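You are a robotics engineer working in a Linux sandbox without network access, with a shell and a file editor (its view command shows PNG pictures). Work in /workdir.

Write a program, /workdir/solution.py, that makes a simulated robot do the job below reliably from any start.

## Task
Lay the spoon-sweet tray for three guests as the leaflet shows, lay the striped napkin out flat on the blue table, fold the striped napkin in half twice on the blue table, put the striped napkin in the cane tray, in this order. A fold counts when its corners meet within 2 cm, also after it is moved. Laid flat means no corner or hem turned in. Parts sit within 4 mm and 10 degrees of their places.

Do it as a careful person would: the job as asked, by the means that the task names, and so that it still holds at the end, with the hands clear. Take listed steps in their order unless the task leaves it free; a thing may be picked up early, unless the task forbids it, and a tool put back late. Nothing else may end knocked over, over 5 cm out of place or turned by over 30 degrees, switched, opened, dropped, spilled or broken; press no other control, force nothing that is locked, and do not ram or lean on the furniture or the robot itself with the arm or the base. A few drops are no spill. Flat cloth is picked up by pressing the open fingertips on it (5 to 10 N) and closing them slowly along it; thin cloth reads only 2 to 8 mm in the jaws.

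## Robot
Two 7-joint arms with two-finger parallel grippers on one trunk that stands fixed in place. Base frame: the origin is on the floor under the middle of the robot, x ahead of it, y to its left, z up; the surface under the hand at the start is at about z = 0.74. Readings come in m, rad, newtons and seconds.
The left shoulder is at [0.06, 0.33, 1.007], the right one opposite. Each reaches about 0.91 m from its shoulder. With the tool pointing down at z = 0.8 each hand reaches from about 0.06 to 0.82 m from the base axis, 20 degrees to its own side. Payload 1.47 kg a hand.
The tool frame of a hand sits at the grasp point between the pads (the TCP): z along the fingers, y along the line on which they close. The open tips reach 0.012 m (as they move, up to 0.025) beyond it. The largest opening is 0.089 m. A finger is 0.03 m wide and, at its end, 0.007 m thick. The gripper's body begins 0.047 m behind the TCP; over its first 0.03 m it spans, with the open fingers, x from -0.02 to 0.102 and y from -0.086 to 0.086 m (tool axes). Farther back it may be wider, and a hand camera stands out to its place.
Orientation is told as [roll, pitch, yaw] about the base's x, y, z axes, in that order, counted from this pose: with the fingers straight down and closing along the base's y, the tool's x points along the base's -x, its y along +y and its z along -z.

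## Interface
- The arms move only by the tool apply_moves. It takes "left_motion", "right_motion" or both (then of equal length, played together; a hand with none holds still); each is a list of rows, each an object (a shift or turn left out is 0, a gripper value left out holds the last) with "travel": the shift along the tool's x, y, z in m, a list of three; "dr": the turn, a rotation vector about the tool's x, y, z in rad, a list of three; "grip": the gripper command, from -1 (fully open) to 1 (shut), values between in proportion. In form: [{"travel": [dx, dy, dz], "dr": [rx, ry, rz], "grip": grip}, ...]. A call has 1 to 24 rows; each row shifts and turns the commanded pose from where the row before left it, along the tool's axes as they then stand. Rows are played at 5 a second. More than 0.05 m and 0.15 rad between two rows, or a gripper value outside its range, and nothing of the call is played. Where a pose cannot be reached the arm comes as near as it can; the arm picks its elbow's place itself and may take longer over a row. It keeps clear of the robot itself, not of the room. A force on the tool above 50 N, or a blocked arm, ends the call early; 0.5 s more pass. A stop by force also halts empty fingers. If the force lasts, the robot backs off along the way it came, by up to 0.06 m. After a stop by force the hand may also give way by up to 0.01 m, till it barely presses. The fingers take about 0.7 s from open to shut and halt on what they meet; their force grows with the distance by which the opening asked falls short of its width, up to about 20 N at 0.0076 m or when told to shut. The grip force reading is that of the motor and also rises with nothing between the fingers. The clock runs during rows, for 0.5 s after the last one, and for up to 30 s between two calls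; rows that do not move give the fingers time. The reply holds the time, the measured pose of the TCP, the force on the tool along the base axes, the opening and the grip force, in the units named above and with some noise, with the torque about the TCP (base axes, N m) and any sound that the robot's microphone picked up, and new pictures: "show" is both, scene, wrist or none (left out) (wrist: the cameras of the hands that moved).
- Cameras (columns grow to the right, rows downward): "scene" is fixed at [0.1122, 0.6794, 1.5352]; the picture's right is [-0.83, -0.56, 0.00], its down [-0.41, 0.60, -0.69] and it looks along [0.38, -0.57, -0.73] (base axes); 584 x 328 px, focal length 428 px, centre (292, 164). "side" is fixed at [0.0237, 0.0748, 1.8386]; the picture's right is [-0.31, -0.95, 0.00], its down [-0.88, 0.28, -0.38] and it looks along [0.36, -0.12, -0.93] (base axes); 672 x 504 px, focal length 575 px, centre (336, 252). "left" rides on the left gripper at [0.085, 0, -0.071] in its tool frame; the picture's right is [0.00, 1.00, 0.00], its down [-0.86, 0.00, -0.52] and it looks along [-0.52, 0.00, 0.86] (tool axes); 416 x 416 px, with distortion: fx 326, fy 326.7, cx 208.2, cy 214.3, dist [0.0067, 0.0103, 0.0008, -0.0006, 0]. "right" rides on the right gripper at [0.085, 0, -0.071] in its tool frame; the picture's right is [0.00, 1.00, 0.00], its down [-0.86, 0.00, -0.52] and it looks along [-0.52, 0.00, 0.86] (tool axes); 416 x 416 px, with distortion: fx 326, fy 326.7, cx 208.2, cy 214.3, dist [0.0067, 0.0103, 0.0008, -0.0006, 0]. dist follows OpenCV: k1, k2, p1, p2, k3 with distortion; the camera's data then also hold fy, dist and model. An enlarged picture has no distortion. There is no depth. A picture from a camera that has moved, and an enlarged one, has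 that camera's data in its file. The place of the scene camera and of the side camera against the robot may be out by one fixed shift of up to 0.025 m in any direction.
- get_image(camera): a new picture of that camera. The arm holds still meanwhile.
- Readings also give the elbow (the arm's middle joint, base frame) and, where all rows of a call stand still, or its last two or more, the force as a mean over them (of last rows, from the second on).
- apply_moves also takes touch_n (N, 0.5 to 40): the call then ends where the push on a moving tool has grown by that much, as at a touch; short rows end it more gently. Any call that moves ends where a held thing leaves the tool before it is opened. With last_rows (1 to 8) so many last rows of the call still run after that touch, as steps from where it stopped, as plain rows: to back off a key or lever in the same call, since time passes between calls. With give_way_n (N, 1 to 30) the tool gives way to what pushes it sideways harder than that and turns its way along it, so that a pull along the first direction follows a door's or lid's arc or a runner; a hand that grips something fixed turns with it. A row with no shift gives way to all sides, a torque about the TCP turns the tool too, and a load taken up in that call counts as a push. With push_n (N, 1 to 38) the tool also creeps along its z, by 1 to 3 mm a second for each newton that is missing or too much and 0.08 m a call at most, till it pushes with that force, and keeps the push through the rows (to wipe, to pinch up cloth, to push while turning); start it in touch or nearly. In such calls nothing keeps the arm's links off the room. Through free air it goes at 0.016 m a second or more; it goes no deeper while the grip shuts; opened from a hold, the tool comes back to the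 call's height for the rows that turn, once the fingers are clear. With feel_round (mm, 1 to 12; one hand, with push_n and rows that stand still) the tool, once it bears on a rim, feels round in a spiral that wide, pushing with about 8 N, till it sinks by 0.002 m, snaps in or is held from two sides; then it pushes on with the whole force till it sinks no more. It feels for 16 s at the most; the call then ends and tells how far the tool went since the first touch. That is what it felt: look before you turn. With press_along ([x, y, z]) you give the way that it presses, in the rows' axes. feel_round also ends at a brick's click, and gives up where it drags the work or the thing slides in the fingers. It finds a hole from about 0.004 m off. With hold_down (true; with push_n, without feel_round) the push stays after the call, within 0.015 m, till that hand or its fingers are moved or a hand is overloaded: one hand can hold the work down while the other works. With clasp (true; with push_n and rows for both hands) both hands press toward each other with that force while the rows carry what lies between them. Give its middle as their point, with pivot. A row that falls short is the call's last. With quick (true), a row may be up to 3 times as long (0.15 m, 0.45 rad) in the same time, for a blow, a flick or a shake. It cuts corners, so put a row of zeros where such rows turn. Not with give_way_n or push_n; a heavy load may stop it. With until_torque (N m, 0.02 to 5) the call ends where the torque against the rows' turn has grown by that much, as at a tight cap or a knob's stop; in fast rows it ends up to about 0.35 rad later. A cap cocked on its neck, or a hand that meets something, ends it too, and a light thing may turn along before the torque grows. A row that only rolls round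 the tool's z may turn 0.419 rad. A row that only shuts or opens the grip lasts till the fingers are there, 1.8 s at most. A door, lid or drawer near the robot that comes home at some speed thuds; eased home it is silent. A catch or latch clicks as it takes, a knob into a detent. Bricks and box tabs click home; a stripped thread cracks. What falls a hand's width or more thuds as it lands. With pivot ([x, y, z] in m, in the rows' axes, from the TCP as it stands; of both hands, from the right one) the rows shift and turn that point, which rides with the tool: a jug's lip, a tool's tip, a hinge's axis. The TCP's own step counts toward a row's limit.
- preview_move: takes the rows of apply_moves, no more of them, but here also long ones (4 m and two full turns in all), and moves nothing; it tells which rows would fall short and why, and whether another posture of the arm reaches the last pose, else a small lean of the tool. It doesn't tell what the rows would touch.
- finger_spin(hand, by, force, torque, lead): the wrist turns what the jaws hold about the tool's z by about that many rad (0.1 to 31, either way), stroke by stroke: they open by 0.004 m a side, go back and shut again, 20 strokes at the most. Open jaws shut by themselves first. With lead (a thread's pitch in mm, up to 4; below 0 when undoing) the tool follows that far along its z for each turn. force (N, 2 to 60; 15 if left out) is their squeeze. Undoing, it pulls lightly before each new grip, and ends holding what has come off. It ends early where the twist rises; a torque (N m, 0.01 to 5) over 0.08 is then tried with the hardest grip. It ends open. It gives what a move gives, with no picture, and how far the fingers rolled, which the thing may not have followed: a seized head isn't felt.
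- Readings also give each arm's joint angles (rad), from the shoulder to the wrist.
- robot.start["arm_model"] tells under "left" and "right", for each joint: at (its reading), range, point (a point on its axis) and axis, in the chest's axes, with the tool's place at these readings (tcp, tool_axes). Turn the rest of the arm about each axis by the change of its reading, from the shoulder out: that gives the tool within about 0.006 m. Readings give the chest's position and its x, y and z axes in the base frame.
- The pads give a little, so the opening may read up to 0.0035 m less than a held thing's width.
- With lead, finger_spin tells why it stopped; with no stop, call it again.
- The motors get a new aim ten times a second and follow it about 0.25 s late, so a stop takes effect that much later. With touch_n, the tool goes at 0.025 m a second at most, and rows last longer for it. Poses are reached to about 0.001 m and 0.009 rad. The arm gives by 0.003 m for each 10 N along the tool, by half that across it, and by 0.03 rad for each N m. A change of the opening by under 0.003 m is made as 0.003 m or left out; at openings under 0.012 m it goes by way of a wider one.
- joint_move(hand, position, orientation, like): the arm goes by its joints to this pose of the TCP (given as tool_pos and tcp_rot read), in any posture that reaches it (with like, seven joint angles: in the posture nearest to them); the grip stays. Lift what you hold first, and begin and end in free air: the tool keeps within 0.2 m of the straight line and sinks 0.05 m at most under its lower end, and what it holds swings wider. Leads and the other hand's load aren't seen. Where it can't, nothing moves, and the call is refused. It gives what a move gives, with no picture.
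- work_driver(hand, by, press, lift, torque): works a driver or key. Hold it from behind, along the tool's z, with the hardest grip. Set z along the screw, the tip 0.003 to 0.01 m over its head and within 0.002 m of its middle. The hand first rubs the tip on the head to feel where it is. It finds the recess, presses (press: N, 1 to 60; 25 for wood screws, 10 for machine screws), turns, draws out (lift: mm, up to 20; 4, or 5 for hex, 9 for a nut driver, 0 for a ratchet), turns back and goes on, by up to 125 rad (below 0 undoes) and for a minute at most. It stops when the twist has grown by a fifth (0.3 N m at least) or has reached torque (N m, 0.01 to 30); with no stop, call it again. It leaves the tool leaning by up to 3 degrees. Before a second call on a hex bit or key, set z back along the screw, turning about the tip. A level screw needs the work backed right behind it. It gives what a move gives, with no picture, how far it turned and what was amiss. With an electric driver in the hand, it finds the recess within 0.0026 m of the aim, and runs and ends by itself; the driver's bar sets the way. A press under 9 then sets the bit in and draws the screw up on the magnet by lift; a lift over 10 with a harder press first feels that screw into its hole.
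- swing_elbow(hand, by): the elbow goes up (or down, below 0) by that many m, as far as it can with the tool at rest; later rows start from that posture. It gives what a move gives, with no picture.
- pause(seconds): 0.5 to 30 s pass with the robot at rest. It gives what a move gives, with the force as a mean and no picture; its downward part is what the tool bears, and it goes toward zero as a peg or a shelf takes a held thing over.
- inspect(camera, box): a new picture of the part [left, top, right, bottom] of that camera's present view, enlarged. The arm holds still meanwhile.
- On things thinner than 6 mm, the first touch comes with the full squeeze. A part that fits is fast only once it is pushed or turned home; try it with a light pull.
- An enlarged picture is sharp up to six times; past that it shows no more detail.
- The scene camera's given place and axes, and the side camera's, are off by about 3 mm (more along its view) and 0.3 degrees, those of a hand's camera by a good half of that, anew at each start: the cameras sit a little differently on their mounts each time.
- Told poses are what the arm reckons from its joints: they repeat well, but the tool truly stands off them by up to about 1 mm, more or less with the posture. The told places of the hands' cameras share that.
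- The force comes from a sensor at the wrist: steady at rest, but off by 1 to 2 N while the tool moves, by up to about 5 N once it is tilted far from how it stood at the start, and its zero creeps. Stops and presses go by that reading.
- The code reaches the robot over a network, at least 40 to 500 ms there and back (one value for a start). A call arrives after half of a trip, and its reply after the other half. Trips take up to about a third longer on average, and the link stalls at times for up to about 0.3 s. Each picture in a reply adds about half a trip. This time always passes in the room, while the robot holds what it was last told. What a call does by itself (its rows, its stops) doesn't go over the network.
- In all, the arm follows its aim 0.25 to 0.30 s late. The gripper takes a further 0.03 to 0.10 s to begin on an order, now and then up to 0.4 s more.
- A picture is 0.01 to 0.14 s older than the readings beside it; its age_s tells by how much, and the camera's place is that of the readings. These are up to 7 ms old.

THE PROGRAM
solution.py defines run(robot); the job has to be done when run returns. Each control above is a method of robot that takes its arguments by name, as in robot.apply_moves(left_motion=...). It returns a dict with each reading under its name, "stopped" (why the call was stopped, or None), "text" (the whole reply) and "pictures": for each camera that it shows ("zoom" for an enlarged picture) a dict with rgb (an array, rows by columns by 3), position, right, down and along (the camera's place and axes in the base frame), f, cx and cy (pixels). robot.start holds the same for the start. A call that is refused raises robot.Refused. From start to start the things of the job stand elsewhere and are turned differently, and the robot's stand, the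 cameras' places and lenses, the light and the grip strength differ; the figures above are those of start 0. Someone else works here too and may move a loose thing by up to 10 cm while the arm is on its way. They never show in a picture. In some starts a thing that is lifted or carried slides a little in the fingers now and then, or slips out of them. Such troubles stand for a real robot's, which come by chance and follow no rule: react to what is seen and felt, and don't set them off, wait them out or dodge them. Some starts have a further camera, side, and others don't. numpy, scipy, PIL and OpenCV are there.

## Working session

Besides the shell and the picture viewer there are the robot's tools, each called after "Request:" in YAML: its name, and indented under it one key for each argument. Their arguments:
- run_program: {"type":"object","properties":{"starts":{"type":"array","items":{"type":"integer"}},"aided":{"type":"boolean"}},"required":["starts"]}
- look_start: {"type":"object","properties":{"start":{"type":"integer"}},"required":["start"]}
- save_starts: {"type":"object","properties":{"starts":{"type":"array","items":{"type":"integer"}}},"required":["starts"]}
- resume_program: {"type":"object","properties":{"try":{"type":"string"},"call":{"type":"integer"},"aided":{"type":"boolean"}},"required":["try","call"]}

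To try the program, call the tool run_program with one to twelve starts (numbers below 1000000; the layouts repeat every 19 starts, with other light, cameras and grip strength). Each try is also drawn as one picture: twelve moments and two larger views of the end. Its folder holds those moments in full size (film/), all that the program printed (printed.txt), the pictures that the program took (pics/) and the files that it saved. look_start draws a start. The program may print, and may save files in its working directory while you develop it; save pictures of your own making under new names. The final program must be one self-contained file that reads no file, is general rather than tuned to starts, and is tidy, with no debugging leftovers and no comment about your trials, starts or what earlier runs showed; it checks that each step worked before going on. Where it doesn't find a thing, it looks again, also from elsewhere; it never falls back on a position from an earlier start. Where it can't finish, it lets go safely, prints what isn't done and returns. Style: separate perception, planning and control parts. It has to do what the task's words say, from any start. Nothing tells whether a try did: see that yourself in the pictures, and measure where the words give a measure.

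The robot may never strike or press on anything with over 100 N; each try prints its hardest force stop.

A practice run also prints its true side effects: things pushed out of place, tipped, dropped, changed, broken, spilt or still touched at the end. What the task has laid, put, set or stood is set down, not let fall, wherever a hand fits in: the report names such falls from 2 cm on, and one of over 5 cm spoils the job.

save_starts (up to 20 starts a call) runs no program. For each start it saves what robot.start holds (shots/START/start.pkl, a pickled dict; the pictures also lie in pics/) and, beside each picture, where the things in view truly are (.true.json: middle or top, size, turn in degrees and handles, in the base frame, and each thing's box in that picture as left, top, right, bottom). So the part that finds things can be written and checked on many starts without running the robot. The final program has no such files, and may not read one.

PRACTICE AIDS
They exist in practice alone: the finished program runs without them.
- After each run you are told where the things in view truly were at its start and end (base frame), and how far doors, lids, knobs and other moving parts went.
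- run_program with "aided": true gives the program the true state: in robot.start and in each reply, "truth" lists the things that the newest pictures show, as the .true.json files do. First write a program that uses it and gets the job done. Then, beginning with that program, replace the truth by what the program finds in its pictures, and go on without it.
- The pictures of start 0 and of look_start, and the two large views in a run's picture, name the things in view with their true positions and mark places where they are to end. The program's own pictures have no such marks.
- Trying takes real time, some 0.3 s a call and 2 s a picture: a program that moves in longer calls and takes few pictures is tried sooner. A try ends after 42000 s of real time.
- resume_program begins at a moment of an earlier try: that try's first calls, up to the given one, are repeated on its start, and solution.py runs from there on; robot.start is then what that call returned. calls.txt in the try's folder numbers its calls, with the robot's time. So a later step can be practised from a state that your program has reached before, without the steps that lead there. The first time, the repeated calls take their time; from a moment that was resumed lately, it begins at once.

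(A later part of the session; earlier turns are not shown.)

Request:
run_program:
  starts: [251,252,253,254,255,256,257,258,259,260,261,262]
  aided: true

```text
start 251: the program ran to its end; ended at 2258 s after 887 calls; force stops 0; side effects: none; picture: runs/054_start251/film.png
truly, at the start (base frame, m): serving tray middle [0.659, 0.162, 0.761], turned -85.0 degrees; guest glass middle [0.589, 0.51, 0.778], turned -46.0 degrees; sweet dish middle [0.456, 0.215, 0.756], turned 45.0 degrees; sweet fork middle [0.368, 0.094, 0.8], turned -90.0 degrees; guest glass middle [0.738, 0.478, 0.778], turned 169.0 degrees; sweet dish middle [0.434, -0.114, 0.756], turned -166.0 degrees; sweet fork middle [0.368, 0.07, 0.8], turned -90.0 degrees; guest glass middle [0.579, 0.387, 0.778], turned 10.0 degrees; sweet dish middle [0.524, 0.105, 0.756], turned -177.0 degrees; sweet fork middle [0.374, 0.046, 0.8], turned -90.0 degrees; fig sweet jar middle [0.443, 0.466, 0.774], turned 85.0 degrees; striped napkin middle [0.571, -0.184, 0.756], its own corners [[0.468, -0.134, 0.742], [0.498, -0.181, 0.741], [0.658, -0.187, 0.741], [0.639, -0.099, 0.741]], 30% lying open; blue table top [0.705, 0.0, 0.74], turned 90.0 degrees; cane tray top [0.579, -0.453, 0.745], turned 126.0 degrees; fork block middle [0.371, 0.07, 0.757], turned -90.0 degrees; leaflet middle [0.879, 0.136, 0.873], turned -88.0 degrees
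truly, at the end (base frame, m): serving tray middle [0.659, 0.162, 0.761], turned -85.0 degrees; guest glass middle [0.684, 0.268, 0.786], turned -122.0 degrees; sweet dish middle [0.62, 0.197, 0.764], turned 15.0 degrees; sweet fork middle [0.629, 0.083, 0.808], turned 96.0 degrees; guest glass middle [0.69, 0.204, 0.786], turned 99.0 degrees; sweet dish middle [0.615, 0.262, 0.764], turned -161.0 degrees; sweet fork middle [0.634, 0.035, 0.808], turned -85.0 degrees; guest glass middle [0.698, 0.141, 0.786], turned -37.0 degrees; sweet dish middle [0.627, 0.133, 0.764], turned 163.0 degrees; sweet fork middle [0.632, 0.06, 0.808], turned -85.0 degrees; fig sweet jar middle [0.703, 0.065, 0.782], turned 110.0 degrees; striped napkin middle [0.483, -0.165, 0.743], its own corners [[0.344, -0.027, 0.742], [0.344, -0.291, 0.741], [0.616, -0.283, 0.741], [0.607, -0.049, 0.741]], 94% lying open; blue table top [0.705, 0.0, 0.74], turned 90.0 degrees; cane tray top [0.579, -0.453, 0.745], turned 126.0 degrees

start 252: the program ran to its end; ended at 2228 s after 856 calls; force stops 0; side effects: none; picture: runs/054_start252/film.png
truly, at the start (base frame, m): serving tray middle [0.5, 0.162, 0.761], turned -88.0 degrees; guest glass middle [0.548, 0.363, 0.778], turned 13.0 degrees; sweet dish middle [0.247, 0.571, 0.756], turned -149.0 degrees; sweet fork middle [0.229, 0.097, 0.8], turned -84.0 degrees; guest glass middle [0.446, 0.391, 0.778], turned -71.0 degrees; sweet dish middle [0.266, 0.238, 0.756], turned 27.0 degrees; sweet fork middle [0.232, 0.073, 0.8], turned -84.0 degrees; guest glass middle [0.665, 0.523, 0.778], turned -148.0 degrees; sweet dish middle [0.356, 0.393, 0.756], turned -42.0 degrees; sweet fork middle [0.239, 0.05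, 0.8], turned -84.0 degrees; fig sweet jar middle [0.368, 0.093, 0.774], turned 10.0 degrees; striped napkin middle [0.443, -0.072, 0.755], its own corners [[0.349, -0.006, 0.741], [0.369, -0.031, 0.741], [0.537, -0.113, 0.741], [0.535, -0.006, 0.741]], 31% lying open; blue table top [0.555, 0.05, 0.74], turned 90.0 degrees; cane tray top [0.367, -0.377, 0.745], turned 111.0 degrees; fork block middle [0.234, 0.074, 0.757], turned -84.0 degrees; leaflet middle [0.787, 0.086, 0.873], turned -90.0 degrees
truly, at the end (base frame, m): serving tray middle [0.5, 0.162, 0.761], turned -88.0 degrees; guest glass middle [0.538, 0.137, 0.786], turned -36.0 degrees; sweet dish middle [0.464, 0.264, 0.764], turned 113.0 degrees; sweet fork middle [0.467, 0.085, 0.808], turned -88.0 degrees; guest glass middle [0.536, 0.202, 0.786], turned -139.0 degrees; sweet dish middle [0.467, 0.136, 0.764], turned 8.0 degrees; sweet fork middle [0.469, 0.037, 0.808], turned -88.0 degrees; guest glass middle [0.533, 0.268, 0.786], turned 134.0 degrees; sweet dish middle [0.466, 0.199, 0.764], turned -100.0 degrees; sweet fork middle [0.468, 0.062, 0.808], turned -88.0 degrees; fig sweet jar middle [0.539, 0.061, 0.782], turned 21.0 degrees; striped napkin middle [0.491, -0.195, 0.748], its own corners [[0.428, -0.058, 0.742], [0.448, -0.271, 0.741], [0.548, -0.339, 0.744], [0.424, -0.122, 0.746]], 32% lying open; blue table top [0.555, 0.05, 0.74], turned 90.0 degrees; cane tray top [0.37, -0.378, 0.745], turned 111.0 degrees; cane tray middle [0.37, -0.378, 0.751], turned -69.0 degrees

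start 253: the program ran to its end; ended at 2240 s after 995 calls; force stops 0; side effects: none; picture: runs/054_start253/film.png
truly, at the start (base frame, m): serving tray middle [0.587, 0.133, 0.761], turned 97.0 degrees; guest glass middle [0.51, 0.386, 0.778], turned 24.0 degrees; sweet dish middle [0.587, 0.474, 0.756], turned -128.0 degrees; sweet fork middle [0.392, 0.166, 0.8], turned -74.0 degrees; guest glass middle [0.688, 0.409, 0.778], turned 110.0 degrees; sweet dish middle [0.481, 0.522, 0.756], turned 177.0 degrees; sweet fork middle [0.398, 0.143, 0.8], turned -74.0 degrees; guest glass middle [0.674, 0.534, 0.778], turned 107.0 degrees; sweet dish middle [0.405, 0.371, 0.756], turned 119.0 degrees; sweet fork middle [0.41, 0.121, 0.8], turned -74.0 degrees; fig sweet jar middle [0.358, -0.063, 0.774], turned -71.0 degrees; striped napkin middle [0.524, -0.186, 0.754], its own corners [[0.444, -0.099, 0.741], [0.47, -0.148, 0.741], [0.616, -0.259, 0.741], [0.63, -0.158, 0.741]], 31% lying open; blue table top [0.705, 0.0, 0.74], turned 90.0 degrees; cane tray top [0.61, -0.466, 0.745], turned 111.0 degrees; fork block middle [0.401, 0.143, 0.757], turned -74.0 degrees
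truly, at the end (base frame, m): serving tray middle [0.611, 0.142, 0.761], turned 107.0 degrees; guest glass middle [0.57, 0.156, 0.786], turned -10.0 degrees; sweet dish middle [0.655, 0.113, 0.764], turned -175.0 degrees; sweet fork middle [0.606, 0.27, 0.808], turned 107.0 degrees; guest glass middle [0.587, 0.093, 0.786], turned 64.0 degrees; sweet dish middle [0.673, 0.051, 0.764], turned 119.0 degrees; sweet fork middle [0.628, 0.225, 0.808], turned -73.0 degrees; guest glass middle [0.607, 0.032, 0.786], turned 43.0 degrees; sweet dish middle [0.637, 0.176, 0.764], turned 81.0 degrees; sweet fork middle [0.616, 0.247, 0.808], turned -73.0 degrees; fig sweet jar middle [0.548, 0.228, 0.782], turned -18.0 degrees; striped napkin middle [0.499, -0.172, 0.742], its own corners [[0.355, -0.046, 0.741], [0.613, -0.042, 0.745], [0.645, -0.296, 0.741], [0.385, -0.3, 0.741]], 94% lying open; blue table top [0.705, 0.0, 0.74], turned 90.0 degrees; cane tray top [0.611, -0.467, 0.745], turned 112.0 degrees

start 254: the program ran to its end; ended at 2373 s after 1057 calls; force stops 0; side effects: none; picture: runs/054_start254/film.png
truly, at the start (base frame, m): serving tray middle [0.59, 0.126, 0.761], turned -176.0 degrees; guest glass middle [0.709, 0.383, 0.778], turned 109.0 degrees; sweet dish middle [0.377, 0.187, 0.756], turned -134.0 degrees; sweet fork middle [0.383, 0.074, 0.8], turned -92.0 degrees; guest glass middle [0.629, 0.423, 0.778], turned 74.0 degrees; sweet dish middle [0.421, 0.289, 0.756], turned -155.0 degrees; sweet fork middle [0.382, 0.05, 0.8], turned -92.0 degrees; guest glass middle [0.513, 0.368, 0.778], turned 163.0 degrees; sweet dish middle [0.415, 0.507, 0.756], turned -98.0 degrees; sweet fork middle [0.387, 0.026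, 0.8], turned -92.0 degrees; fig sweet jar middle [0.395, -0.078, 0.774], turned 94.0 degrees; striped napkin middle [0.574, -0.196, 0.755], its own corners [[0.484, -0.122, 0.743], [0.498, -0.165, 0.741], [0.663, -0.242, 0.741], [0.672, -0.146, 0.741]], 31% lying open; blue table top [0.705, 0.0, 0.74], turned 90.0 degrees; cane tray top [0.516, -0.434, 0.745], turned 68.0 degrees; fork block middle [0.385, 0.05, 0.757], turned -92.0 degrees; cane tray middle [0.516, -0.434, 0.751], turned -112.0 degrees
truly, at the end (base frame, m): serving tray middle [0.59, 0.126, 0.761], turned -176.0 degrees; guest glass middle [0.633, 0.093, 0.786], turned 85.0 degrees; sweet dish middle [0.564, 0.16, 0.764], turned -145.0 degrees; sweet fork middle [0.489, 0.155, 0.808], turned 170.0 degrees; guest glass middle [0.697, 0.098, 0.786], turned 45.0 degrees; sweet dish middle [0.628, 0.164, 0.764], turned 177.0 degrees; sweet fork middle [0.515, 0.157, 0.808], turned 15.0 degrees; guest glass middle [0.567, 0.09, 0.786], turned 129.0 degrees; sweet dish middle [0.693, 0.168, 0.764], turned -159.0 degrees; sweet fork middle [0.465, 0.153, 0.808], turned 4.0 degrees; fig sweet jar middle [0.493, 0.083, 0.782], turned 113.0 degrees; striped napkin middle [0.514, -0.148, 0.742], its own corners [[0.409, -0.311, 0.741], [0.672, -0.246, 0.746], [0.62, 0.015, 0.744], [0.355, -0.043, 0.741]], 97% lying open; blue table top [0.705, 0.0, 0.74], turned 90.0 degrees; cane tray top [0.516, -0.436, 0.745], turned 69.0 degrees

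start 255: the program ran to its end; ended at 2202 s after 947 calls; force stops 0; side effects: none; picture: runs/054_start255/film.png
truly, at the start (base frame, m): serving tray middle [0.651, 0.208, 0.761], turned 82.0 degrees; guest glass middle [0.498, 0.275, 0.778], turned -64.0 degrees; sweet dish middle [0.382, 0.398, 0.756], turned -40.0 degrees; sweet fork middle [0.391, 0.26, 0.8], turned -105.0 degrees; guest glass middle [0.53, 0.426, 0.778], turned 120.0 degrees; sweet dish middle [0.522, 0.55, 0.756], turned -107.0 degrees; sweet fork middle [0.385, 0.236, 0.8], turned -105.0 degrees; guest glass middle [0.624, 0.441, 0.778], turned -11.0 degrees; sweet dish middle [0.485, 0.098, 0.756], turned -71.0 degrees; sweet fork middle [0.384, 0.212, 0.8], turned -105.0 degrees; fig sweet jar middle [0.729, 0.46, 0.774], turned -23.0 degrees; striped napkin middle [0.569, -0.094, 0.754], its own corners [[0.496, 0.003, 0.741], [0.505, -0.051, 0.741], [0.653, -0.157, 0.741], [0.675, -0.054, 0.741]], 32% lying open; blue table top [0.705, 0.1, 0.74], turned 90.0 degrees; cane tray top [0.46, -0.329, 0.745], turned 80.0 degrees; fork block middle [0.388, 0.236, 0.757], turned -105.0 degrees; cane tray middle [0.46, -0.329, 0.751], turned -100.0 degrees
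truly, at the end (base frame, m): serving tray middle [0.649, 0.211, 0.761], turned 82.0 degrees; guest glass middle [0.616, 0.241, 0.786], turned -112.0 degrees; sweet dish middle [0.677, 0.165, 0.764], turned -108.0 degrees; sweet fork middle [0.699, 0.304, 0.808], turned -98.0 degrees; guest glass middle [0.599, 0.112, 0.786], turned 48.0 degrees; sweet dish middle [0.667, 0.101, 0.764], turned 169.0 degrees; sweet fork middle [0.702, 0.328, 0.808], turned 82.0 degrees; guest glass middle [0.607, 0.176, 0.786], turned -89.0 degrees; sweet dish middle [0.686, 0.23, 0.764], turned -100.0 degrees; sweet fork middle [0.695, 0.28, 0.808], turned 81.0 degrees; fig sweet jar middle [0.628, 0.316, 0.782], turned -36.0 degrees; striped napkin middle [0.496, -0.013, 0.745], its own corners [[0.387, 0.061, 0.757], [0.61, 0.028, 0.743], [0.625, 0.035, 0.742], [0.393, 0.046, 0.741]], 44% lying open; cane tray top [0.461, -0.329, 0.745], turned 80.0 degrees

start 256: the program ran to its end; ended at 2183 s after 913 calls; force stops 0; side effects: none; picture: runs/054_start256/film.png
truly, at the start (base frame, m): serving tray middle [0.475, 0.11, 0.761], turned 83.0 degrees; guest glass middle [0.462, 0.503, 0.778], turned -168.0 degrees; sweet dish middle [0.505, 0.406, 0.756], turned -30.0 degrees; sweet fork middle [0.335, 0.031, 0.8], turned -97.0 degrees; guest glass middle [0.293, 0.155, 0.778], turned 68.0 degrees; sweet dish middle [0.29, 0.471, 0.756], turned 27.0 degrees; sweet fork middle [0.333, 0.007, 0.8], turned -97.0 degrees; guest glass middle [0.613, 0.295, 0.778], turned -95.0 degrees; sweet dish middle [0.257, 0.045, 0.756], turned -92.0 degrees; sweet fork middle [0.335, -0.017, 0.8], turned -97.0 degrees; fig sweet jar middle [0.344, 0.361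, 0.774], turned -122.0 degrees; striped napkin middle [0.466, -0.163, 0.755], its own corners [[0.364, -0.108, 0.741], [0.402, -0.15, 0.741], [0.569, -0.194, 0.741], [0.53, -0.083, 0.741]], 31% lying open; blue table top [0.555, 0.0, 0.74], turned 90.0 degrees; cane tray top [0.455, -0.472, 0.745], turned 126.0 degrees; fork block middle [0.335, 0.007, 0.757], turned -97.0 degrees; cane tray middle [0.455, -0.472, 0.751], turned -54.0 degrees
truly, at the end (base frame, m): serving tray middle [0.475, 0.11, 0.761], turned 83.0 degrees; guest glass middle [0.426, 0.011, 0.786], turned 101.0 degrees; sweet dish middle [0.504, 0.067, 0.764], turned -97.0 degrees; sweet fork middle [0.522, 0.205, 0.808], turned 92.0 degrees; guest glass middle [0.443, 0.139, 0.786], turned 52.0 degrees; sweet dish middle [0.496, 0.003, 0.764], turned -60.0 degrees; sweet fork middle [0.52, 0.181, 0.808], turned -98.0 degrees; guest glass middle [0.434, 0.075, 0.786], turned -157.0 degrees; sweet dish middle [0.513, 0.13, 0.764], turned -74.0 degrees; sweet fork middle [0.524, 0.228, 0.808], turned -97.0 degrees; fig sweet jar middle [0.451, 0.215, 0.782], turned -152.0 degrees; striped napkin middle [0.517, -0.166, 0.746], its own corners [[0.648, -0.233, 0.743], [0.65, -0.222, 0.745], [0.454, -0.034, 0.741], [0.451, -0.048, 0.748]], 45% lying open; blue table top [0.555, 0.0, 0.74], turned 90.0 degrees; cane tray top [0.453, -0.471, 0.745], turned 125.0 degrees; cane tray middle [0.453, -0.471, 0.751], turned -55.0 degrees

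start 257: the program ran to its end; ended at 2125 s after 953 calls; force stops 0; side effects: none; picture: runs/054_start257/film.png
truly, at the start (base frame, m): serving tray middle [0.49, 0.172, 0.761], turned 93.0 degrees; guest glass middle [0.345, 0.267, 0.778], turned -20.0 degrees; sweet dish middle [0.254, 0.487, 0.756], turned -87.0 degrees; sweet fork middle [0.326, 0.159, 0.8], turned -77.0 degrees; guest glass middle [0.367, 0.458, 0.778], turned -129.0 degrees; sweet dish middle [0.245, 0.258, 0.756], turned 72.0 degrees; sweet fork middle [0.332, 0.136, 0.8], turned -77.0 degrees; guest glass middle [0.669, 0.419, 0.778], turned 86.0 degrees; sweet dish middle [0.242, -0.049, 0.756], turned 64.0 degrees; sweet fork middle [0.342, 0.114, 0.8], turned -77.0 degrees; fig sweet jar middle [0.339, -0.063, 0.774], turned 80.0 degrees; striped napkin middle [0.462, -0.177, 0.755], its own corners [[0.355, -0.131, 0.741], [0.386, -0.174, 0.741], [0.557, -0.199, 0.741], [0.511, -0.081, 0.741]], 32% lying open; blue table top [0.555, 0.0, 0.74], turned 90.0 degrees; cane tray top [0.312, -0.421, 0.745], turned 85.0 degrees; fork block middle [0.334, 0.137, 0.757], turned -77.0 degrees; leaflet middle [0.756, 0.089, 0.873], turned -87.0 degrees
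truly, at the end (base frame, m): serving tray middle [0.49, 0.172, 0.761], turned 93.0 degrees; guest glass middle [0.454, 0.196, 0.786], turned -44.0 degrees; sweet dish middle [0.531, 0.07, 0.764], turned -175.0 degrees; sweet fork middle [0.521, 0.297, 0.808], turned 93.0 degrees; guest glass middle [0.46, 0.065, 0.786], turned 162.0 degrees; sweet dish middle [0.523, 0.199, 0.764], turned 140.0 degrees; sweet fork middle [0.523, 0.249, 0.808], turned -88.0 degrees; guest glass middle [0.457, 0.131, 0.786], turned 27.0 degrees; sweet dish middle [0.528, 0.134, 0.764], turned 83.0 degrees; sweet fork middle [0.521, 0.273, 0.808], turned -88.0 degrees; fig sweet jar middle [0.45, 0.271, 0.782], turned 129.0 degrees; striped napkin middle [0.441, -0.228, 0.744], its own corners [[0.377, -0.103, 0.741], [0.308, -0.162, 0.749], [0.416, -0.336, 0.745], [0.507, -0.336, 0.745]], 56% lying open; blue table top [0.555, 0.0, 0.74], turned 90.0 degrees; cane tray top [0.313, -0.419, 0.745], turned 85.0 degrees; cane tray middle [0.313, -0.419, 0.751], turned -95.0 degrees

start 258: the program ran to its end; ended at 2406 s after 1000 calls; force stops 0; side effects: none; picture: runs/054_start258/film.png
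truly, at the start (base frame, m): serving tray middle [0.482, 0.072, 0.761], turned 94.0 degrees; guest glass middle [0.336, 0.218, 0.778], turned 171.0 degrees; sweet dish middle [0.223, 0.32, 0.756], turned 101.0 degrees; sweet fork middle [0.287, -0.017, 0.8], turned -121.0 degrees; guest glass middle [0.441, 0.291, 0.778], turned -178.0 degrees; sweet dish middle [0.2, 0.152, 0.756], turned 153.0 degrees; sweet fork middle [0.275, -0.037, 0.8], turned -121.0 degrees; guest glass middle [0.612, 0.31, 0.778], turned 138.0 degrees; sweet dish middle [0.249, -0.154, 0.756], turned 73.0 degrees; sweet fork middle [0.267, -0.061, 0.8], turned -121.0 degrees; fig sweet jar middle [0.335, 0.07, 0.774], turned -103.0 degrees; striped napkin middle [0.431, -0.24, 0.755], its own corners [[0.339, -0.176, 0.741], [0.362, -0.22, 0.741], [0.525, -0.277, 0.741], [0.466, -0.127, 0.741]], 35% lying open; blue table top [0.555, -0.1, 0.74], turned 90.0 degrees; cane tray top [0.342, -0.549, 0.745], turned 101.0 degrees; fork block middle [0.277, -0.039, 0.757], turned -121.0 degrees; leaflet middle [0.734, 0.01, 0.873], turned -100.0 degrees
truly, at the end (base frame, m): serving tray middle [0.482, 0.072, 0.761], turned 94.0 degrees; guest glass middle [0.47, 0.075, 0.784], turned 172.0 degrees; sweet dish middle [0.523, -0.031, 0.764], turned 160.0 degrees; sweet fork middle [0.511, 0.174, 0.808], turned 94.0 degrees; guest glass middle [0.449, 0.029, 0.786], turned 123.0 degrees; sweet dish middle [0.516, 0.099, 0.764], turned 132.0 degrees; sweet fork middle [0.515, 0.151, 0.808], turned -86.0 degrees; guest glass middle [0.454, -0.035, 0.786], turned 83.0 degrees; sweet dish middle [0.518, 0.034, 0.764], turned 96.0 degrees; sweet fork middle [0.511, 0.198, 0.808], turned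 -86.0 degrees; fig sweet jar middle [0.438, 0.168, 0.782], turned -74.0 degrees; striped napkin middle [0.394, -0.182, 0.744], its own corners [[0.319, -0.241, 0.756], [0.329, -0.236, 0.762], [0.335, -0.242, 0.741], [0.324, -0.232, 0.751]], 26% lying open; blue table top [0.555, -0.1, 0.74], turned 90.0 degrees; cane tray top [0.343, -0.554, 0.745], turned 101.0 degrees; cane tray middle [0.343, -0.554, 0.751], turned -79.0 degrees

start 259: the program ran to its end; ended at 2174 s after 852 calls; force stops 0; side effects: none; picture: runs/054_start259/film.png
truly, at the start (base frame, m): serving tray middle [0.576, 0.188, 0.761], turned -91.0 degrees; guest glass middle [0.485, 0.5, 0.778], turned 63.0 degrees; sweet dish middle [0.655, 0.618, 0.756], turned 164.0 degrees; sweet fork middle [0.331, 0.151, 0.8], turned -97.0 degrees; guest glass middle [0.347, 0.513, 0.778], turned -124.0 degrees; sweet dish middle [0.445, 0.378, 0.756], turned -93.0 degrees; sweet fork middle [0.328, 0.127, 0.8], turned -97.0 degrees; guest glass middle [0.449, 0.246, 0.778], turned 61.0 degrees; sweet dish middle [0.355, 0.366, 0.756], turned 163.0 degrees; sweet fork middle [0.33, 0.103, 0.8], turned -97.0 degrees; fig sweet jar middle [0.441, 0.144, 0.774], turned -108.0 degrees; striped napkin middle [0.508, -0.041, 0.756], its own corners [[0.399, 0.0, 0.741], [0.44, -0.036, 0.741], [0.592, -0.049, 0.741], [0.527, 0.047, 0.769]], 33% lying open; blue table top [0.655, 0.1, 0.74], turned 90.0 degrees; cane tray top [0.416, -0.315, 0.745], turned 100.0 degrees; fork block middle [0.331, 0.127, 0.757], turned -97.0 degrees; cane tray middle [0.416, -0.315, 0.751], turned -80.0 degrees
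truly, at the end (base frame, m): serving tray middle [0.592, 0.224, 0.761], turned -90.0 degrees; guest glass middle [0.629, 0.263, 0.786], turned -17.0 degrees; sweet dish middle [0.558, 0.328, 0.764], turned 87.0 degrees; sweet fork middle [0.559, 0.128, 0.808], turned 90.0 degrees; guest glass middle [0.628, 0.327, 0.786], turned 146.0 degrees; sweet dish middle [0.559, 0.197, 0.764], turned -152.0 degrees; sweet fork middle [0.559, 0.105, 0.808], turned -90.0 degrees; guest glass middle [0.627, 0.198, 0.786], turned 30.0 degrees; sweet dish middle [0.559, 0.264, 0.764], turned 108.0 degrees; sweet fork middle [0.559, 0.149, 0.808], turned -90.0 degrees; fig sweet jar middle [0.627, 0.122, 0.782], turned -109.0 degrees; striped napkin middle [0.479, -0.126, 0.745], its own corners [[0.376, -0.222, 0.742], [0.624, -0.234, 0.741], [0.577, 0.032, 0.742], [0.32, -0.04, 0.741]], 79% lying open; blue table top [0.655, 0.1, 0.74], turned 90.0 degrees; cane tray top [0.414, -0.314, 0.745], turned 100.0 degrees

start 260: the program ran to its end; ended at 2588 s after 1244 calls; force stops 0; side effects: none; picture: runs/054_start260/film.png
truly, at the start (base frame, m): serving tray middle [0.46, 0.054, 0.761], turned -85.0 degrees; guest glass middle [0.29, 0.212, 0.778], turned -11.0 degrees; sweet dish middle [0.356, 0.381, 0.756], turned 0.0 degrees; sweet fork middle [0.235, -0.066, 0.8], turned -67.0 degrees; guest glass middle [0.612, 0.421, 0.778], turned -18.0 degrees; sweet dish middle [0.515, 0.477, 0.756], turned 86.0 degrees; sweet fork middle [0.244, -0.088, 0.8], turned -67.0 degrees; guest glass middle [0.473, 0.35, 0.778], turned 53.0 degrees; sweet dish middle [0.299, 0.076, 0.756], turned 1.0 degrees; sweet fork middle [0.258, -0.109, 0.8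], turned -67.0 degrees; fig sweet jar middle [0.387, 0.279, 0.774], turned -122.0 degrees; striped napkin middle [0.386, -0.23, 0.754], its own corners [[0.285, -0.172, 0.742], [0.305, -0.214, 0.741], [0.479, -0.256, 0.741], [0.47, -0.152, 0.741]], 31% lying open; blue table top [0.555, -0.05, 0.74], turned 90.0 degrees; cane tray top [0.404, -0.491, 0.745], turned 56.0 degrees; leaflet middle [0.751, 0.151, 0.873], turned -88.0 degrees; fork block middle [0.246, -0.087, 0.757], turned -67.0 degrees
truly, at the end (base frame, m): serving tray middle [0.46, 0.054, 0.761], turned -85.0 degrees; guest glass middle [0.497, 0.034, 0.786], turned -24.0 degrees; sweet dish middle [0.356, 0.381, 0.756], turned 0.0 degrees; sweet fork middle [0.239, -0.024, 0.8], turned -52.0 degrees; guest glass middle [0.485, 0.162, 0.786], turned -83.0 degrees; sweet dish middle [0.515, 0.477, 0.756], turned 86.0 degrees; sweet fork middle [0.248, -0.048, 0.8], turned -53.0 degrees; guest glass middle [0.491, 0.098, 0.786], turned -2.0 degrees; sweet dish middle [0.43, 0.026, 0.764], turned 1.0 degrees; sweet fork middle [0.269, -0.063, 0.8], turned -52.0 degrees; fig sweet jar middle [0.505, -0.042, 0.782], turned -152.0 degrees; striped napkin middle [0.329, -0.295, 0.751], its own corners [[0.243, -0.13, 0.744], [0.4, -0.311, 0.743], [0.307, -0.417, 0.759], [0.314, -0.281, 0.748]], 32% lying open; blue table top [0.555, -0.05, 0.74], turned 90.0 degrees; cane tray top [0.404, -0.491, 0.745], turned 56.0 degrees; cane tray middle [0.404, -0.491, 0.751], turned -124.0 degrees

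start 261: the program ran to its end; ended at 2162 s after 888 calls; force stops 0; side effects: none; picture: runs/054_start261/film.png
truly, at the start (base frame, m): serving tray middle [0.49, 0.22, 0.761], turned -82.0 degrees; guest glass middle [0.333, 0.264, 0.778], turned 159.0 degrees; sweet dish middle [0.371, 0.656, 0.756], turned -76.0 degrees; sweet fork middle [0.226, 0.169, 0.8], turned -67.0 degrees; guest glass middle [0.384, 0.422, 0.778], turned -19.0 degrees; sweet dish middle [0.293, 0.362, 0.756], turned 50.0 degrees; sweet fork middle [0.235, 0.147, 0.8], turned -67.0 degrees; guest glass middle [0.479, 0.513, 0.778], turned -142.0 degrees; sweet dish middle [0.255, 0.276, 0.756], turned -90.0 degrees; sweet fork middle [0.25, 0.127, 0.8], turned -67.0 degrees; fig sweet jar middle [0.352, 0.046, 0.774], turned 79.0 degrees; striped napkin middle [0.408, -0.039, 0.755], its own corners [[0.292, -0.006, 0.747], [0.336, -0.038, 0.741], [0.518, -0.048, 0.741], [0.461, 0.059, 0.741]], 33% lying open; blue table top [0.555, 0.1, 0.74], turned 90.0 degrees; cane tray top [0.318, -0.269, 0.745], turned 84.0 degrees; cane tray middle [0.318, -0.269, 0.751], turned -96.0 degrees; fork block middle [0.238, 0.148, 0.757], turned -67.0 degrees
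truly, at the end (base frame, m): serving tray middle [0.49, 0.22, 0.761], turned -82.0 degrees; guest glass middle [0.529, 0.2, 0.786], turned 137.0 degrees; sweet dish middle [0.443, 0.32, 0.764], turned -163.0 degrees; sweet fork middle [0.461, 0.14, 0.808], turned -82.0 degrees; guest glass middle [0.52, 0.265, 0.786], turned -87.0 degrees; sweet dish middle [0.452, 0.255, 0.764], turned -16.0 degrees; sweet fork middle [0.473, 0.097, 0.808], turned -82.0 degrees; guest glass middle [0.512, 0.33, 0.786], turned 140.0 degrees; sweet dish middle [0.459, 0.191, 0.764], turned -103.0 degrees; sweet fork middle [0.469, 0.118, 0.808], turned -81.0 degrees; fig sweet jar middle [0.54, 0.126, 0.782], turned 102.0 degrees; striped napkin middle [0.509, -0.089, 0.744], its own corners [[0.379, -0.183, 0.743], [0.634, -0.225, 0.749], [0.579, 0.038, 0.745], [0.396, 0.041, 0.749]], 80% lying open; blue table top [0.555, 0.1, 0.74], turned 90.0 degrees; cane tray top [0.319, -0.272, 0.745], turned 83.0 degrees

start 262: the program ran to its end; ended at 2528 s after 1171 calls; force stops 0; side effects: none; picture: runs/054_start262/film.png
truly, at the start (base frame, m): serving tray middle [0.658, 0.056, 0.761], turned -92.0 degrees; guest glass middle [0.807, 0.348, 0.778], turned -80.0 degrees; sweet dish middle [0.539, 0.336, 0.756], turned 100.0 degrees; sweet fork middle [0.41, 0.04, 0.8], turned -93.0 degrees; guest glass middle [0.536, 0.435, 0.778], turned 32.0 degrees; sweet dish middle [0.484, 0.045, 0.756], turned 100.0 degrees; sweet fork middle [0.408, 0.016, 0.8], turned -93.0 degrees; guest glass middle [0.484, 0.209, 0.778], turned -150.0 degrees; sweet dish middle [0.387, 0.223, 0.756], turned 50.0 degrees; sweet fork middle [0.413, -0.008, 0.8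], turned -93.0 degrees; fig sweet jar middle [0.619, 0.304, 0.774], turned 93.0 degrees; striped napkin middle [0.548, -0.224, 0.755], its own corners [[0.434, -0.187, 0.741], [0.478, -0.226, 0.741], [0.643, -0.228, 0.741], [0.606, -0.13, 0.741]], 31% lying open; blue table top [0.705, -0.05, 0.74], turned 90.0 degrees; cane tray top [0.561, -0.462, 0.745], turned 94.0 degrees; fork block middle [0.411, 0.016, 0.757], turned -93.0 degrees; cane tray middle [0.561, -0.462, 0.751], turned -86.0 degrees
truly, at the end (base frame, m): serving tray middle [0.728, 0.08, 0.761], turned -92.0 degrees; guest glass middle [0.766, 0.12, 0.786], turned -147.0 degrees; sweet dish middle [0.696, 0.122, 0.764], turned 49.0 degrees; sweet fork middle [0.69, -0.02, 0.808], turned -92.0 degrees; guest glass middle [0.767, 0.185, 0.786], turned -1.0 degrees; sweet dish middle [0.694, 0.057, 0.764], turned 73.0 degrees; sweet fork middle [0.686, 0.003, 0.808], turned 89.0 degrees; guest glass middle [0.764, 0.054, 0.786], turned -7.0 degrees; sweet dish middle [0.698, 0.187, 0.764], turned 19.0 degrees; sweet fork middle [0.689, -0.039, 0.808], turned -92.0 degrees; fig sweet jar middle [0.762, -0.02, 0.782], turned 122.0 degrees; striped napkin middle [0.591, -0.115, 0.745], its own corners [[0.552, 0.032, 0.742], [0.558, 0.025, 0.741], [0.715, -0.196, 0.741], [0.712, -0.188, 0.741]], 46% lying open; blue table top [0.705, -0.05, 0.74], turned 90.0 degrees; cane tray top [0.562, -0.46, 0.745], turned 94.0 degrees
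```

```bash
cd /workdir; python3 dev/cl.py '054*' | grep -v '^$'
```

```text
251 | #280 32 tug 2.3 | #291 34 L2.7/4.0 | #309 49 2.3/2.7 | #328 52 L2.1/0.0 xmissit | #342 54 A2.1/2.7 | #360 80 4.4/5.3 | #377 99d11 WIPE | #385 99d5 2.1/2.1 | #402 99d4 2.1/2.1 | #419 104d3 FOLD() 37/7:2.1/2.1 | #440 53e8[140,284]d4 FOLD() 44/8:2.3/0.0 xmissit | #469 50e11[155,276]d12 L2.1/2.1 | #486 104d3 FOLD() 37/7:2.1/2.1 | #507 54e5[141,283]d4 FOLD() 44/8:2.7/0.0 xmissit | #536 48e10[151,278]d13 A2.1/3.2 | #553 52 HI 1.7 | #565 56 I2.1/2.1 | #582 56 F2.1/2.3 | #600 54 L4.0/9.7 | #619 83 3.2/8.0 | #637 96d8 2.1/2.1 | #655 98d9 WIPE | #663 101d8 WIPE | #671 101d6 2.1/2.1 | #688 101d7 WIPE | #696 102d6 FOLD() 37/7:2.1/2.1 | #715 54e24[141,287]d4 FOLD() 44/8:0.0/2.7 xmissit | #743 50e27[147,280]d13 FOLD() 44/8:0.0/2.3 xmissit | #771 45e29[155,261]d15 L6.7/2.1 | #789 51e33[143,284]d15 4.0/5.3 | #806 49 L2.1/2.1 | #825 48 A2.1/2.1 | #843 97d10 WIPE | #851 97d11 WIPE | #859 97d9 2.1/2.1 !time
252 | #298 34 tug 2.6 | #309 45 1.9/9.0 | #326 82 1.9/1.9 | #344 104d6 FOLD() 37/7:1.9/1.9 | #362 53e7[141,285]d5 FOLD() 44/8:2.6/2.9 | #398 28E15[143,147]d7 STOW 9.6 F7.0 xcanetray | #428 19E66[105,155]d8 HI L2.6 | #440 22 HI A2.9 | #452 21E74[130,172]d10 HI 5.8 | #464 34 2.6/1.9 | #481 48e29[143,269]d22 6.1/2.6 | #498 47 L4.5/6.1 | #515 57 1.9/1.9 t:short t:short t:short | #534 100d11 WIPE | #542 101d5 1.9/1.9 t:short t:short | #560 100d9 WIPE | #568 101d5 1.9/1.9 | #585 100d6 1.9/1.9 | #602 101d6 1.9/1.9 | #619 101d5 1.9/1.9 | #636 101d6 1.9/1.9 | #653 100d9 WIPE | #661 99d6 1.9/1.9 | #680 99d6 1.9/1.9 t:short t:short | #698 104d5 FOLD() 37/7:1.9/1.9 | #717 53e16[143,283]d5 FOLD() 44/8:2.6/0.0 xmissit | #747 48e23[153,281]d19 L1.9/2.6 | #764 51e38[140,290]d29 A1.9/9.9 | #781 42 HI 6.1 | #793 39 I5.8/1.9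 | #810 45 F7.7/6.1 | #830 31 L6.7/0.0 xmissit !time
253 | #309 34 tug 2.6 | #320 35 tug L8.0 | #333 36 A3.2/0.0 xmissit | #349 35 HI 2.9 | #362 35 I9.0/1.9 | #380 59 0.0/1.9 xmissit | #396 59 L1.9/1.9 | #413 104d8 WIPE | #421 104d6 FOLD() 37/7:1.9/1.9 | #441 53e14[142,285]d7 FOLD() 44/8:2.6/0.0 xmissit | #473 43e10[147,280]d26 A2.9/4.8 | #491 49e33[134,281]d11 HI 6.1 | #503 28 I7.0/1.6 | #520 46 4.8/1.9 | #537 91d11 1.9/1.6 | #557 95d12 1.9/6.7 t:lost | #576 37 L3.5/1.6 | #595 43 A2.6/2.6 | #612 46 HI 1.6 | #624 45 I0.6/1.9 | #645 40 HI F8.0 | #657 26E77[151,153]d23 L1.9/8.3 | #674 78 TURN-132 | #684 67 1.9/1.9 | #703 98d17 WIPE | #711 98d15 FLIP 2.6/2.9 | #729 61 1.9/1.9 | #750 94d7 1.9/1.6 | #767 103d26 WIPE | #776 103d20 WIPE | #784 103d20 FLIP 1.9/1.9 | #801 63 1.9/5.1 | #820 66 L4.5/4.5 | #839 64 A1.6/4.5 | #856 67 HI 2.6 | #868 37 I3.2/1.6 | #886 47 0.0/2.6 xmissit | #904 50 L4.8/3.5 | #922 57 3.2/5.1 | #939 72 4.8/4.5 | #958 73 TURN-99 | #967 62 L1.9/9.3 !time
254 | #448 33 tug 3.1 | #459 36 tug L7.0 | #472 34 A4.7/2.0 | #490 73 3.5/2.0 | #507 97d4 2.0/6.2 | #525 103d6 9.0/2.0 t:lost | #545 48 L2.0/1.6 | #562 52 A1.6/2.3 | #579 71 2.0/2.0 | #596 99d9 WIPE | #604 101d8 WIPE | #612 101d7 2.0/2.3 | #629 100d8 WIPE | #637 101d6 FOLD() 37/7:2.0/2.0 | #657 52e11[139,282]d3 FOLD() 44/8:2.7/0.0 xmissit | #688 48e14[149,281]d17 L3.5/2.3 | #705 49 A2.3/2.0 | #722 56 2.0/2.3 | #739 98d8 1.6/2.0 | #756 98d10 2.0/2.0 | #773 103d4 FOLD() 37/7:2.0/2.0 | #792 54e12[141,284]d4 FOLD() 44/8:2.7/0.0 xmissit | #822 51e11[147,279]d8 L3.1/2.3 xofreac | #839 52 A2.0/2.0 | #856 97d15 0.0/8.6 xmissit | #874 96d15 FLIP 2.0/2.0 | #890 62 2.0/2.0 | #907 103d4 FOLD() 37/7:2.0/2.0 | #927 50e11[140,282]d5 FOLD() 44/8:3.1/0.0 xmissit | #956 44e10[148,280]d20 L2.0/6.2 | #973 100d7 WIPE | #981 100d6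 2.0/2.0 | #998 103d11 WIPE | #1006 103d11 FLIP 2.0/2.0 | #1022 64 2.0/2.0 | #1039 103d8 WIPE !time
255 | #281 34 tug 3.2 | #292 46 2.0/2.9 | #311 76 2.3/2.3 | #328 103d7 WIPE | #336 103d7 2.0/2.3 | #353 98d6 2.3/2.3 | #370 101d10 WIPE | #378 101d7 WIPE | #386 101d8 FLIP 2.3/2.0 | #402 62 2.0/2.3 | #420 106d6 FOLD() 37/7:2.9/2.0 | #438 53e3[141,283]d4 FOLD() 44/8:2.3/0.0 xmissit | #468 40e5[147,279]d23 L0.0/4.3 xmissit | #484 42e20[141,272]d17 A7.6/0.0 xmissit | #502 43e19[143,266]d17 HI 2.0 | #514 42 I2.0/2.3 | #532 63 2.0/2.0 | #550 94d5 2.0/2.0 | #567 103d13 WIPE | #575 103d7 WIPE | #583 103d6 FOLD() 37/7:2.0/2.0 | #602 53e18[143,278]d4 FOLD() 44/8:0.0/2.3 xmissit | #630 49e17[154,270]d17 L2.3/2.3 | #648 57 3.2/4.3 | #667 58 L4.3/3.6 | #688 56 A0.7/2.3 | #705 43 HI 2.3 | #717 49 3.2/7.6 | #734 67 3.2/2.0 | #752 98d31 WIPE | #761 98d27 FLIP 2.0/2.9 | #777 59 2.9/2.3 | #794 100d31 WIPE | #802 101d16 WIPE | #810 101d17 FLIP 2.9/2.3 | #826 62 2.3/4.0 | #843 100d11 WIPE | #851 103d13 WIPE | #859 103d9 FOLD() 37/7:2.0/2.0 | #877 54e18[143,281]d4 FOLD() 44/8:2.9/0.0 xmissit | #907 52e23[147,277]d9 FOLD() 44/8:4.9/0.0 xmissit !time
256 | #315 33 tug 2.4 | #326 36 L8.2/5.1 | #347 58 3.1/2.7 | #365 93d7 2.0/2.4 | #383 98d7 3.7/3.1 | #400 103d7 WIPE | #408 103d6 FOLD() 37/7:2.0/2.0 | #426 53e19[140,284]d7 FOLD() 44/8:2.7/0.0 xmissit | #456 45e13[149,277]d22 L6.1/4.8 | #473 51 A2.0/9.5 | #490 99d15 2.4/2.4 | #507 104d4 FOLD() 37/7:2.0/2.0 | #526 53e17[140,285]d5 FOLD() 44/8:2.7/0.0 xmissit | #556 46e19[147,281]d17 L6.1/2.7 | #573 49e21[136,282]d4 A3.7/4.8 | #591 52e9[138,284]d7 HI 2.7 | #603 46 HI I2.0 | #615 42 HI F5.1 | #627 50 3.1/2.0 | #644 91d6 2.4/2.0 | #661 101d11 WIPE | #669 102d6 FOLD() 37/7:2.0/2.0 | #688 53e24[141,287]d5 FOLD() 44/8:0.0/2.7 xmissit | #716 48e17[145,283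]d13 L2.4/8.5 | #735 50e25[139,282]d5 A2.7/2.0 | #754 51 HI 2.0 | #766 41 HI I4.4 | #778 47 F10.5/7.5 t:short t:short t:short | #797 50 L2.7/3.7 | #816 62 2.0/2.0 | #833 99d15 WIPE | #845 100d7 WIPE | #853 100d6 FOLD() 37/7:2.0/2.0 | #873 53e27[140,288]d8 FOLD() 44/8:2.7/0.0 xmissit !time
257 | #307 34 tug 2.2 | #318 38 L2.9/4.0 | #337 42 A2.5/1.4 | #355 79 2.5/2.2 | #372 99d6 7.6/2.5 | #389 99d5 2.5/2.5 | #406 101d5 2.5/2.5 | #423 102d4 2.5/2.5 | #440 102d4 FOLD() 37/7:4.0/2.2 | #459 53e15[141,288]d6 FOLD() 44/8:2.5/0.0 xmissit | #489 49e8[150,281]d21 L3.6/4.0 | #506 55 2.9/1.4 | #523 27e29[121,275]d11 HI L3.2 | #535 23 A2.9/3.2 | #555 26 HI 2.9 | #567 31e35[114,283]d18 I2.5/2.9 | #584 70 2.9/2.5 | #602 92d6 2.5/2.5 | #619 97d7 3.2/2.2 | #636 95d6 2.2/2.2 | #653 103d8 WIPE | #661 104d4 FOLD() 37/7:2.2/2.2 | #681 53e18[142,282]d5 FOLD() 44/8:4.7/0.0 xmissit | #711 51e24[150,277]d19 L2.9/2.5 | #728 57 A2.2/8.3 | #745 56 HI 2.5 | #757 41 HI I2.5 | #769 38 F4.0/3.2 | #786 42 L2.2/3.6 | #805 48 HI A0.0 xmissit | #815 47 3.2/3.2 | #832 51 I3.6/4.0 | #851 36 F0.4/4.0 xmissit | #868 33 HI L2.2 | #882 47 2.2/2.2 | #899 72 2.5/2.5 | #916 99d13 WIPE | #924 98d13 FLIP 2.2/2.5 !time
258 | #383 37 tug 2.4 | #394 47 2.4/8.9 | #412 85 TURN90 | #421 74 1.9/1.9 | #439 103d5 FOLD() 37/7:1.9/1.9 | #457 53e6[141,280]d5 FOLD() 44/8:0.0/2.4 xmissit | #486 52e4[140,279]d4 FOLD() 44/8:2.4/2.9 | #519 27E14[142,144]d4 STOW 6.0 F7.9 xcanetray | #548 18E52[103,143]d22 HI L1.9 | #561 27 7.9/2.4 | #579 31 L3.1/5.3 | #596 29 A6.7/2.4 t:short t:short t:short t:short | #619 36 3.1/2.4 t:short t:short t:short t:short | #639 76 TURN82 | #648 69 1.9/1.9 | #666 97d9 2.4/1.9 t:short t:short t:short t:short t:short | #687 94d15 1.9/1.9 | #706 90d23 2.4/1.9 | #724 86d23 TURN-96 | #733 80 1.9/1.9 | #752 100d29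 WIPE | #760 100d29 FLIP 1.9/1.9 | #777 60 4.1/1.9 | #794 63 L8.9/1.9 | #812 71 TURN-168 | #822 71 1.9/1.9 | #842 94d30 1.9/1.9 | #861 92d28 TURN-86 | #870 71 1.7/1.9 | #889 98d30 WIPE | #897 99d6 2.4/1.9 | #914 101d10 WIPE | #927 102d8 WIPE | #935 102d2 FOLD() 37/7:1.9/1.9 | #953 53e20[141,281]d3 FOLD() 44/8:2.4/3.1 !time
259 | #327 34 tug 2.4 | #338 45 1.9/4.3 | #355 73 1.9/1.9 | #373 103d8 WIPE | #381 103d7 1.9/1.9 | #398 104d2 FOLD() 37/7:1.9/1.9 | #418 54e6[141,285]d4 FOLD() 44/8:2.9/0.0 xmissit | #447 52e6[145,280]d5 FOLD() 44/8:6.7/0.0 xmissit | #476 39e6[147,280]d29 L9.1/1.9 | #493 101d4 1.9/1.9 | #510 103d3 FOLD() 37/7:1.9/1.9 | #528 53e5[140,280]d2 FOLD() 44/8:0.0/0.0 xmissit | #558 52e6[141,278]d4 FOLD() 44/8:0.0/2.4 xmissit | #587 52e5[140,278]d3 FOLD() 44/8:0.0/2.9 xmissit | #615 47e4[155,277]d19 L1.9/1.9 | #632 102d4 1.9/1.9 | #649 103d3 FOLD() 37/7:1.9/1.9 | #668 54e7[141,284]d3 FOLD() 44/8:3.1/0.0 xmissit | #697 47e6[147,283]d16 L5.3/1.9 | #714 55 6.5/2.4 | #731 56 L10.1/1.9 | #748 56 A6.5/1.9 | #765 92d9 4.8/1.9 | #782 91d14 4.1/1.9 | #799 98d9 3.6/1.9 | #816 100d7 WIPE | #824 101d5 1.9/1.9 !time
260 !a dish is not in its pocket: it is not to | #688 33 tug 1.9 | #699 36 tug L2.7 | #710 28 HI A1.9 | #722 55 3.2/2.4 | #741 57 tug L2.4 | #752 45 HI A1.1 | #764 39 HI 4.1 | #776 52 3.2/2.4 | #795 64 4.3/1.9 | #814 63 L4.1/8.9 | #833 62 HI A1.9 | #845 44 HI 2.7 | #857 45 HI I1.9 | #869 30 F5.9/1.6 | #889 26 L8.9/1.6 | #908 62 3.5/2.7 | #927 65 tug L1.9 | #938 53 HI A1.9 | #950 41 HI 1.9 | #962 47 1.9/2.4 | #982 86d25 TURN-175 | #992 83 2.4/8.9 | #1011 96d9 1.9/2.7 | #1030 90d10 TURN89 | #1039 86d19 1.9/2.4 | #1058 96d15 2.4/1.9 | #1077 101d18 WIPE | #1085 101d16 FLIP 1.9/1.9 | #1101 62 4.1/5.9 | #1119 61 L4.1/5.1 | #1138 60 HI A1.9 | #1150 36 HI 2.4 | #1162 45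 4.1/3.5 | #1181 65 2.7/4.3 | #1201 63 L1.9/3.2 | #1222 55 HI A1.9 !time
261 | #277 36 tug 2.3 | #289 40 L2.1/7.6 | #309 63 2.1/6.9 | #327 98d13 2.1/2.1 | #344 101d12 WIPE | #352 101d8 WIPE | #360 101d7 2.1/2.1 | #377 103d6 FOLD() 37/7:2.1/2.1 | #396 53e15[141,284]d5 FOLD() 44/8:3.7/0.0 xmissit | #426 38e9[144,279]d22 L2.3/3.2 | #444 55 2.1/2.3 | #461 61 2.1/6.4 | #478 65 L2.1/7.6 t:lost | #496 43 A2.1/1.6 | #515 74 2.1/2.1 | #532 101d7 WIPE | #540 101d6 FOLD() 37/7:2.1/2.1 | #559 53e20[141,286]d8 FOLD() 44/8:2.8/0.0 xmissit | #589 38e19[144,280]d27 L2.3/2.1 | #606 96d8 2.1/2.1 | #623 101d7 WIPE | #631 101d3 2.1/2.1 | #648 101d7 WIPE | #656 102d3 2.1/2.1 | #673 103d4 2.1/2.1 | #690 103d4 FOLD() 37/7:2.1/2.1 | #710 53e12[139,285]d6 FOLD() 44/8:2.8/0.0 xmissit | #742 38e11[139,282]d35 L7.6/2.1 | #759 92d7 2.1/2.1 | #776 88d7 2.1/2.1 | #793 100d5 2.1/2.1 | #810 104d4 FOLD() 37/7:2.1/2.1 | #829 53e12[140,285]d6 FOLD() 44/8:2.8/0.0 xmissit | #859 39e11[157,269]d36 L2.1/2.1 !time
262 | #578 33 tug 2.0 | #589 37 tug L2.7 | #600 34 A2.5/2.0 | #618 66 2.0/1.5 | #635 97d16 2.0/2.0 | #652 99d16 WIPE | #660 99d8 WIPE | #668 100d8 WIPE | #676 100d7 2.0/2.0 | #695 103d4 FOLD() 37/7:2.0/2.0 | #713 53e7[141,282]d3 FOLD() 44/8:0.0/2.7 xmissit | #743 47e17[153,256]d17 L3.5/2.7 | #760 49e8[134,285]d4 A2.5/4.7 | #777 48 HI 2.5 | #789 45 HI I1.5 | #801 37 F9.5/2.5 | #820 58 5.3/2.5 | #837 69 2.0/2.0 | #854 99d15 WIPE | #862 100d9 WIPE | #870 100d9 WIPE | #878 100d7 WIPE | #886 100d7 WIPE | #894 100d6 FOLD() 37/7:2.0/2.0 | #912 53e23[140,286]d10 FOLD() 44/8:0.0/2.7 xmissit | #942 47e19[153,272]d20 L2.5/2.0 | #959 50e34[139,285]d17 A2.5/2.0 | #978 49 HI 2.5 | #991 31 I2.7/0.0 xmissit | #1007 31 F6.0/1.5 | #1025 29 L5.5/6.7 | #1042 41 2.0/2.0 | #1059 84 2.0/2.0 | #1079 97d11 WIPE | #1087 98d8 WIPE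 | #1095 98d10 2.7/2.0 | #1112 103d4 FOLD() 37/7:2.0/2.0 | #1132 53e11[141,283]d7 FOLD() 44/8:2.7/0.0 xmissit !time
```

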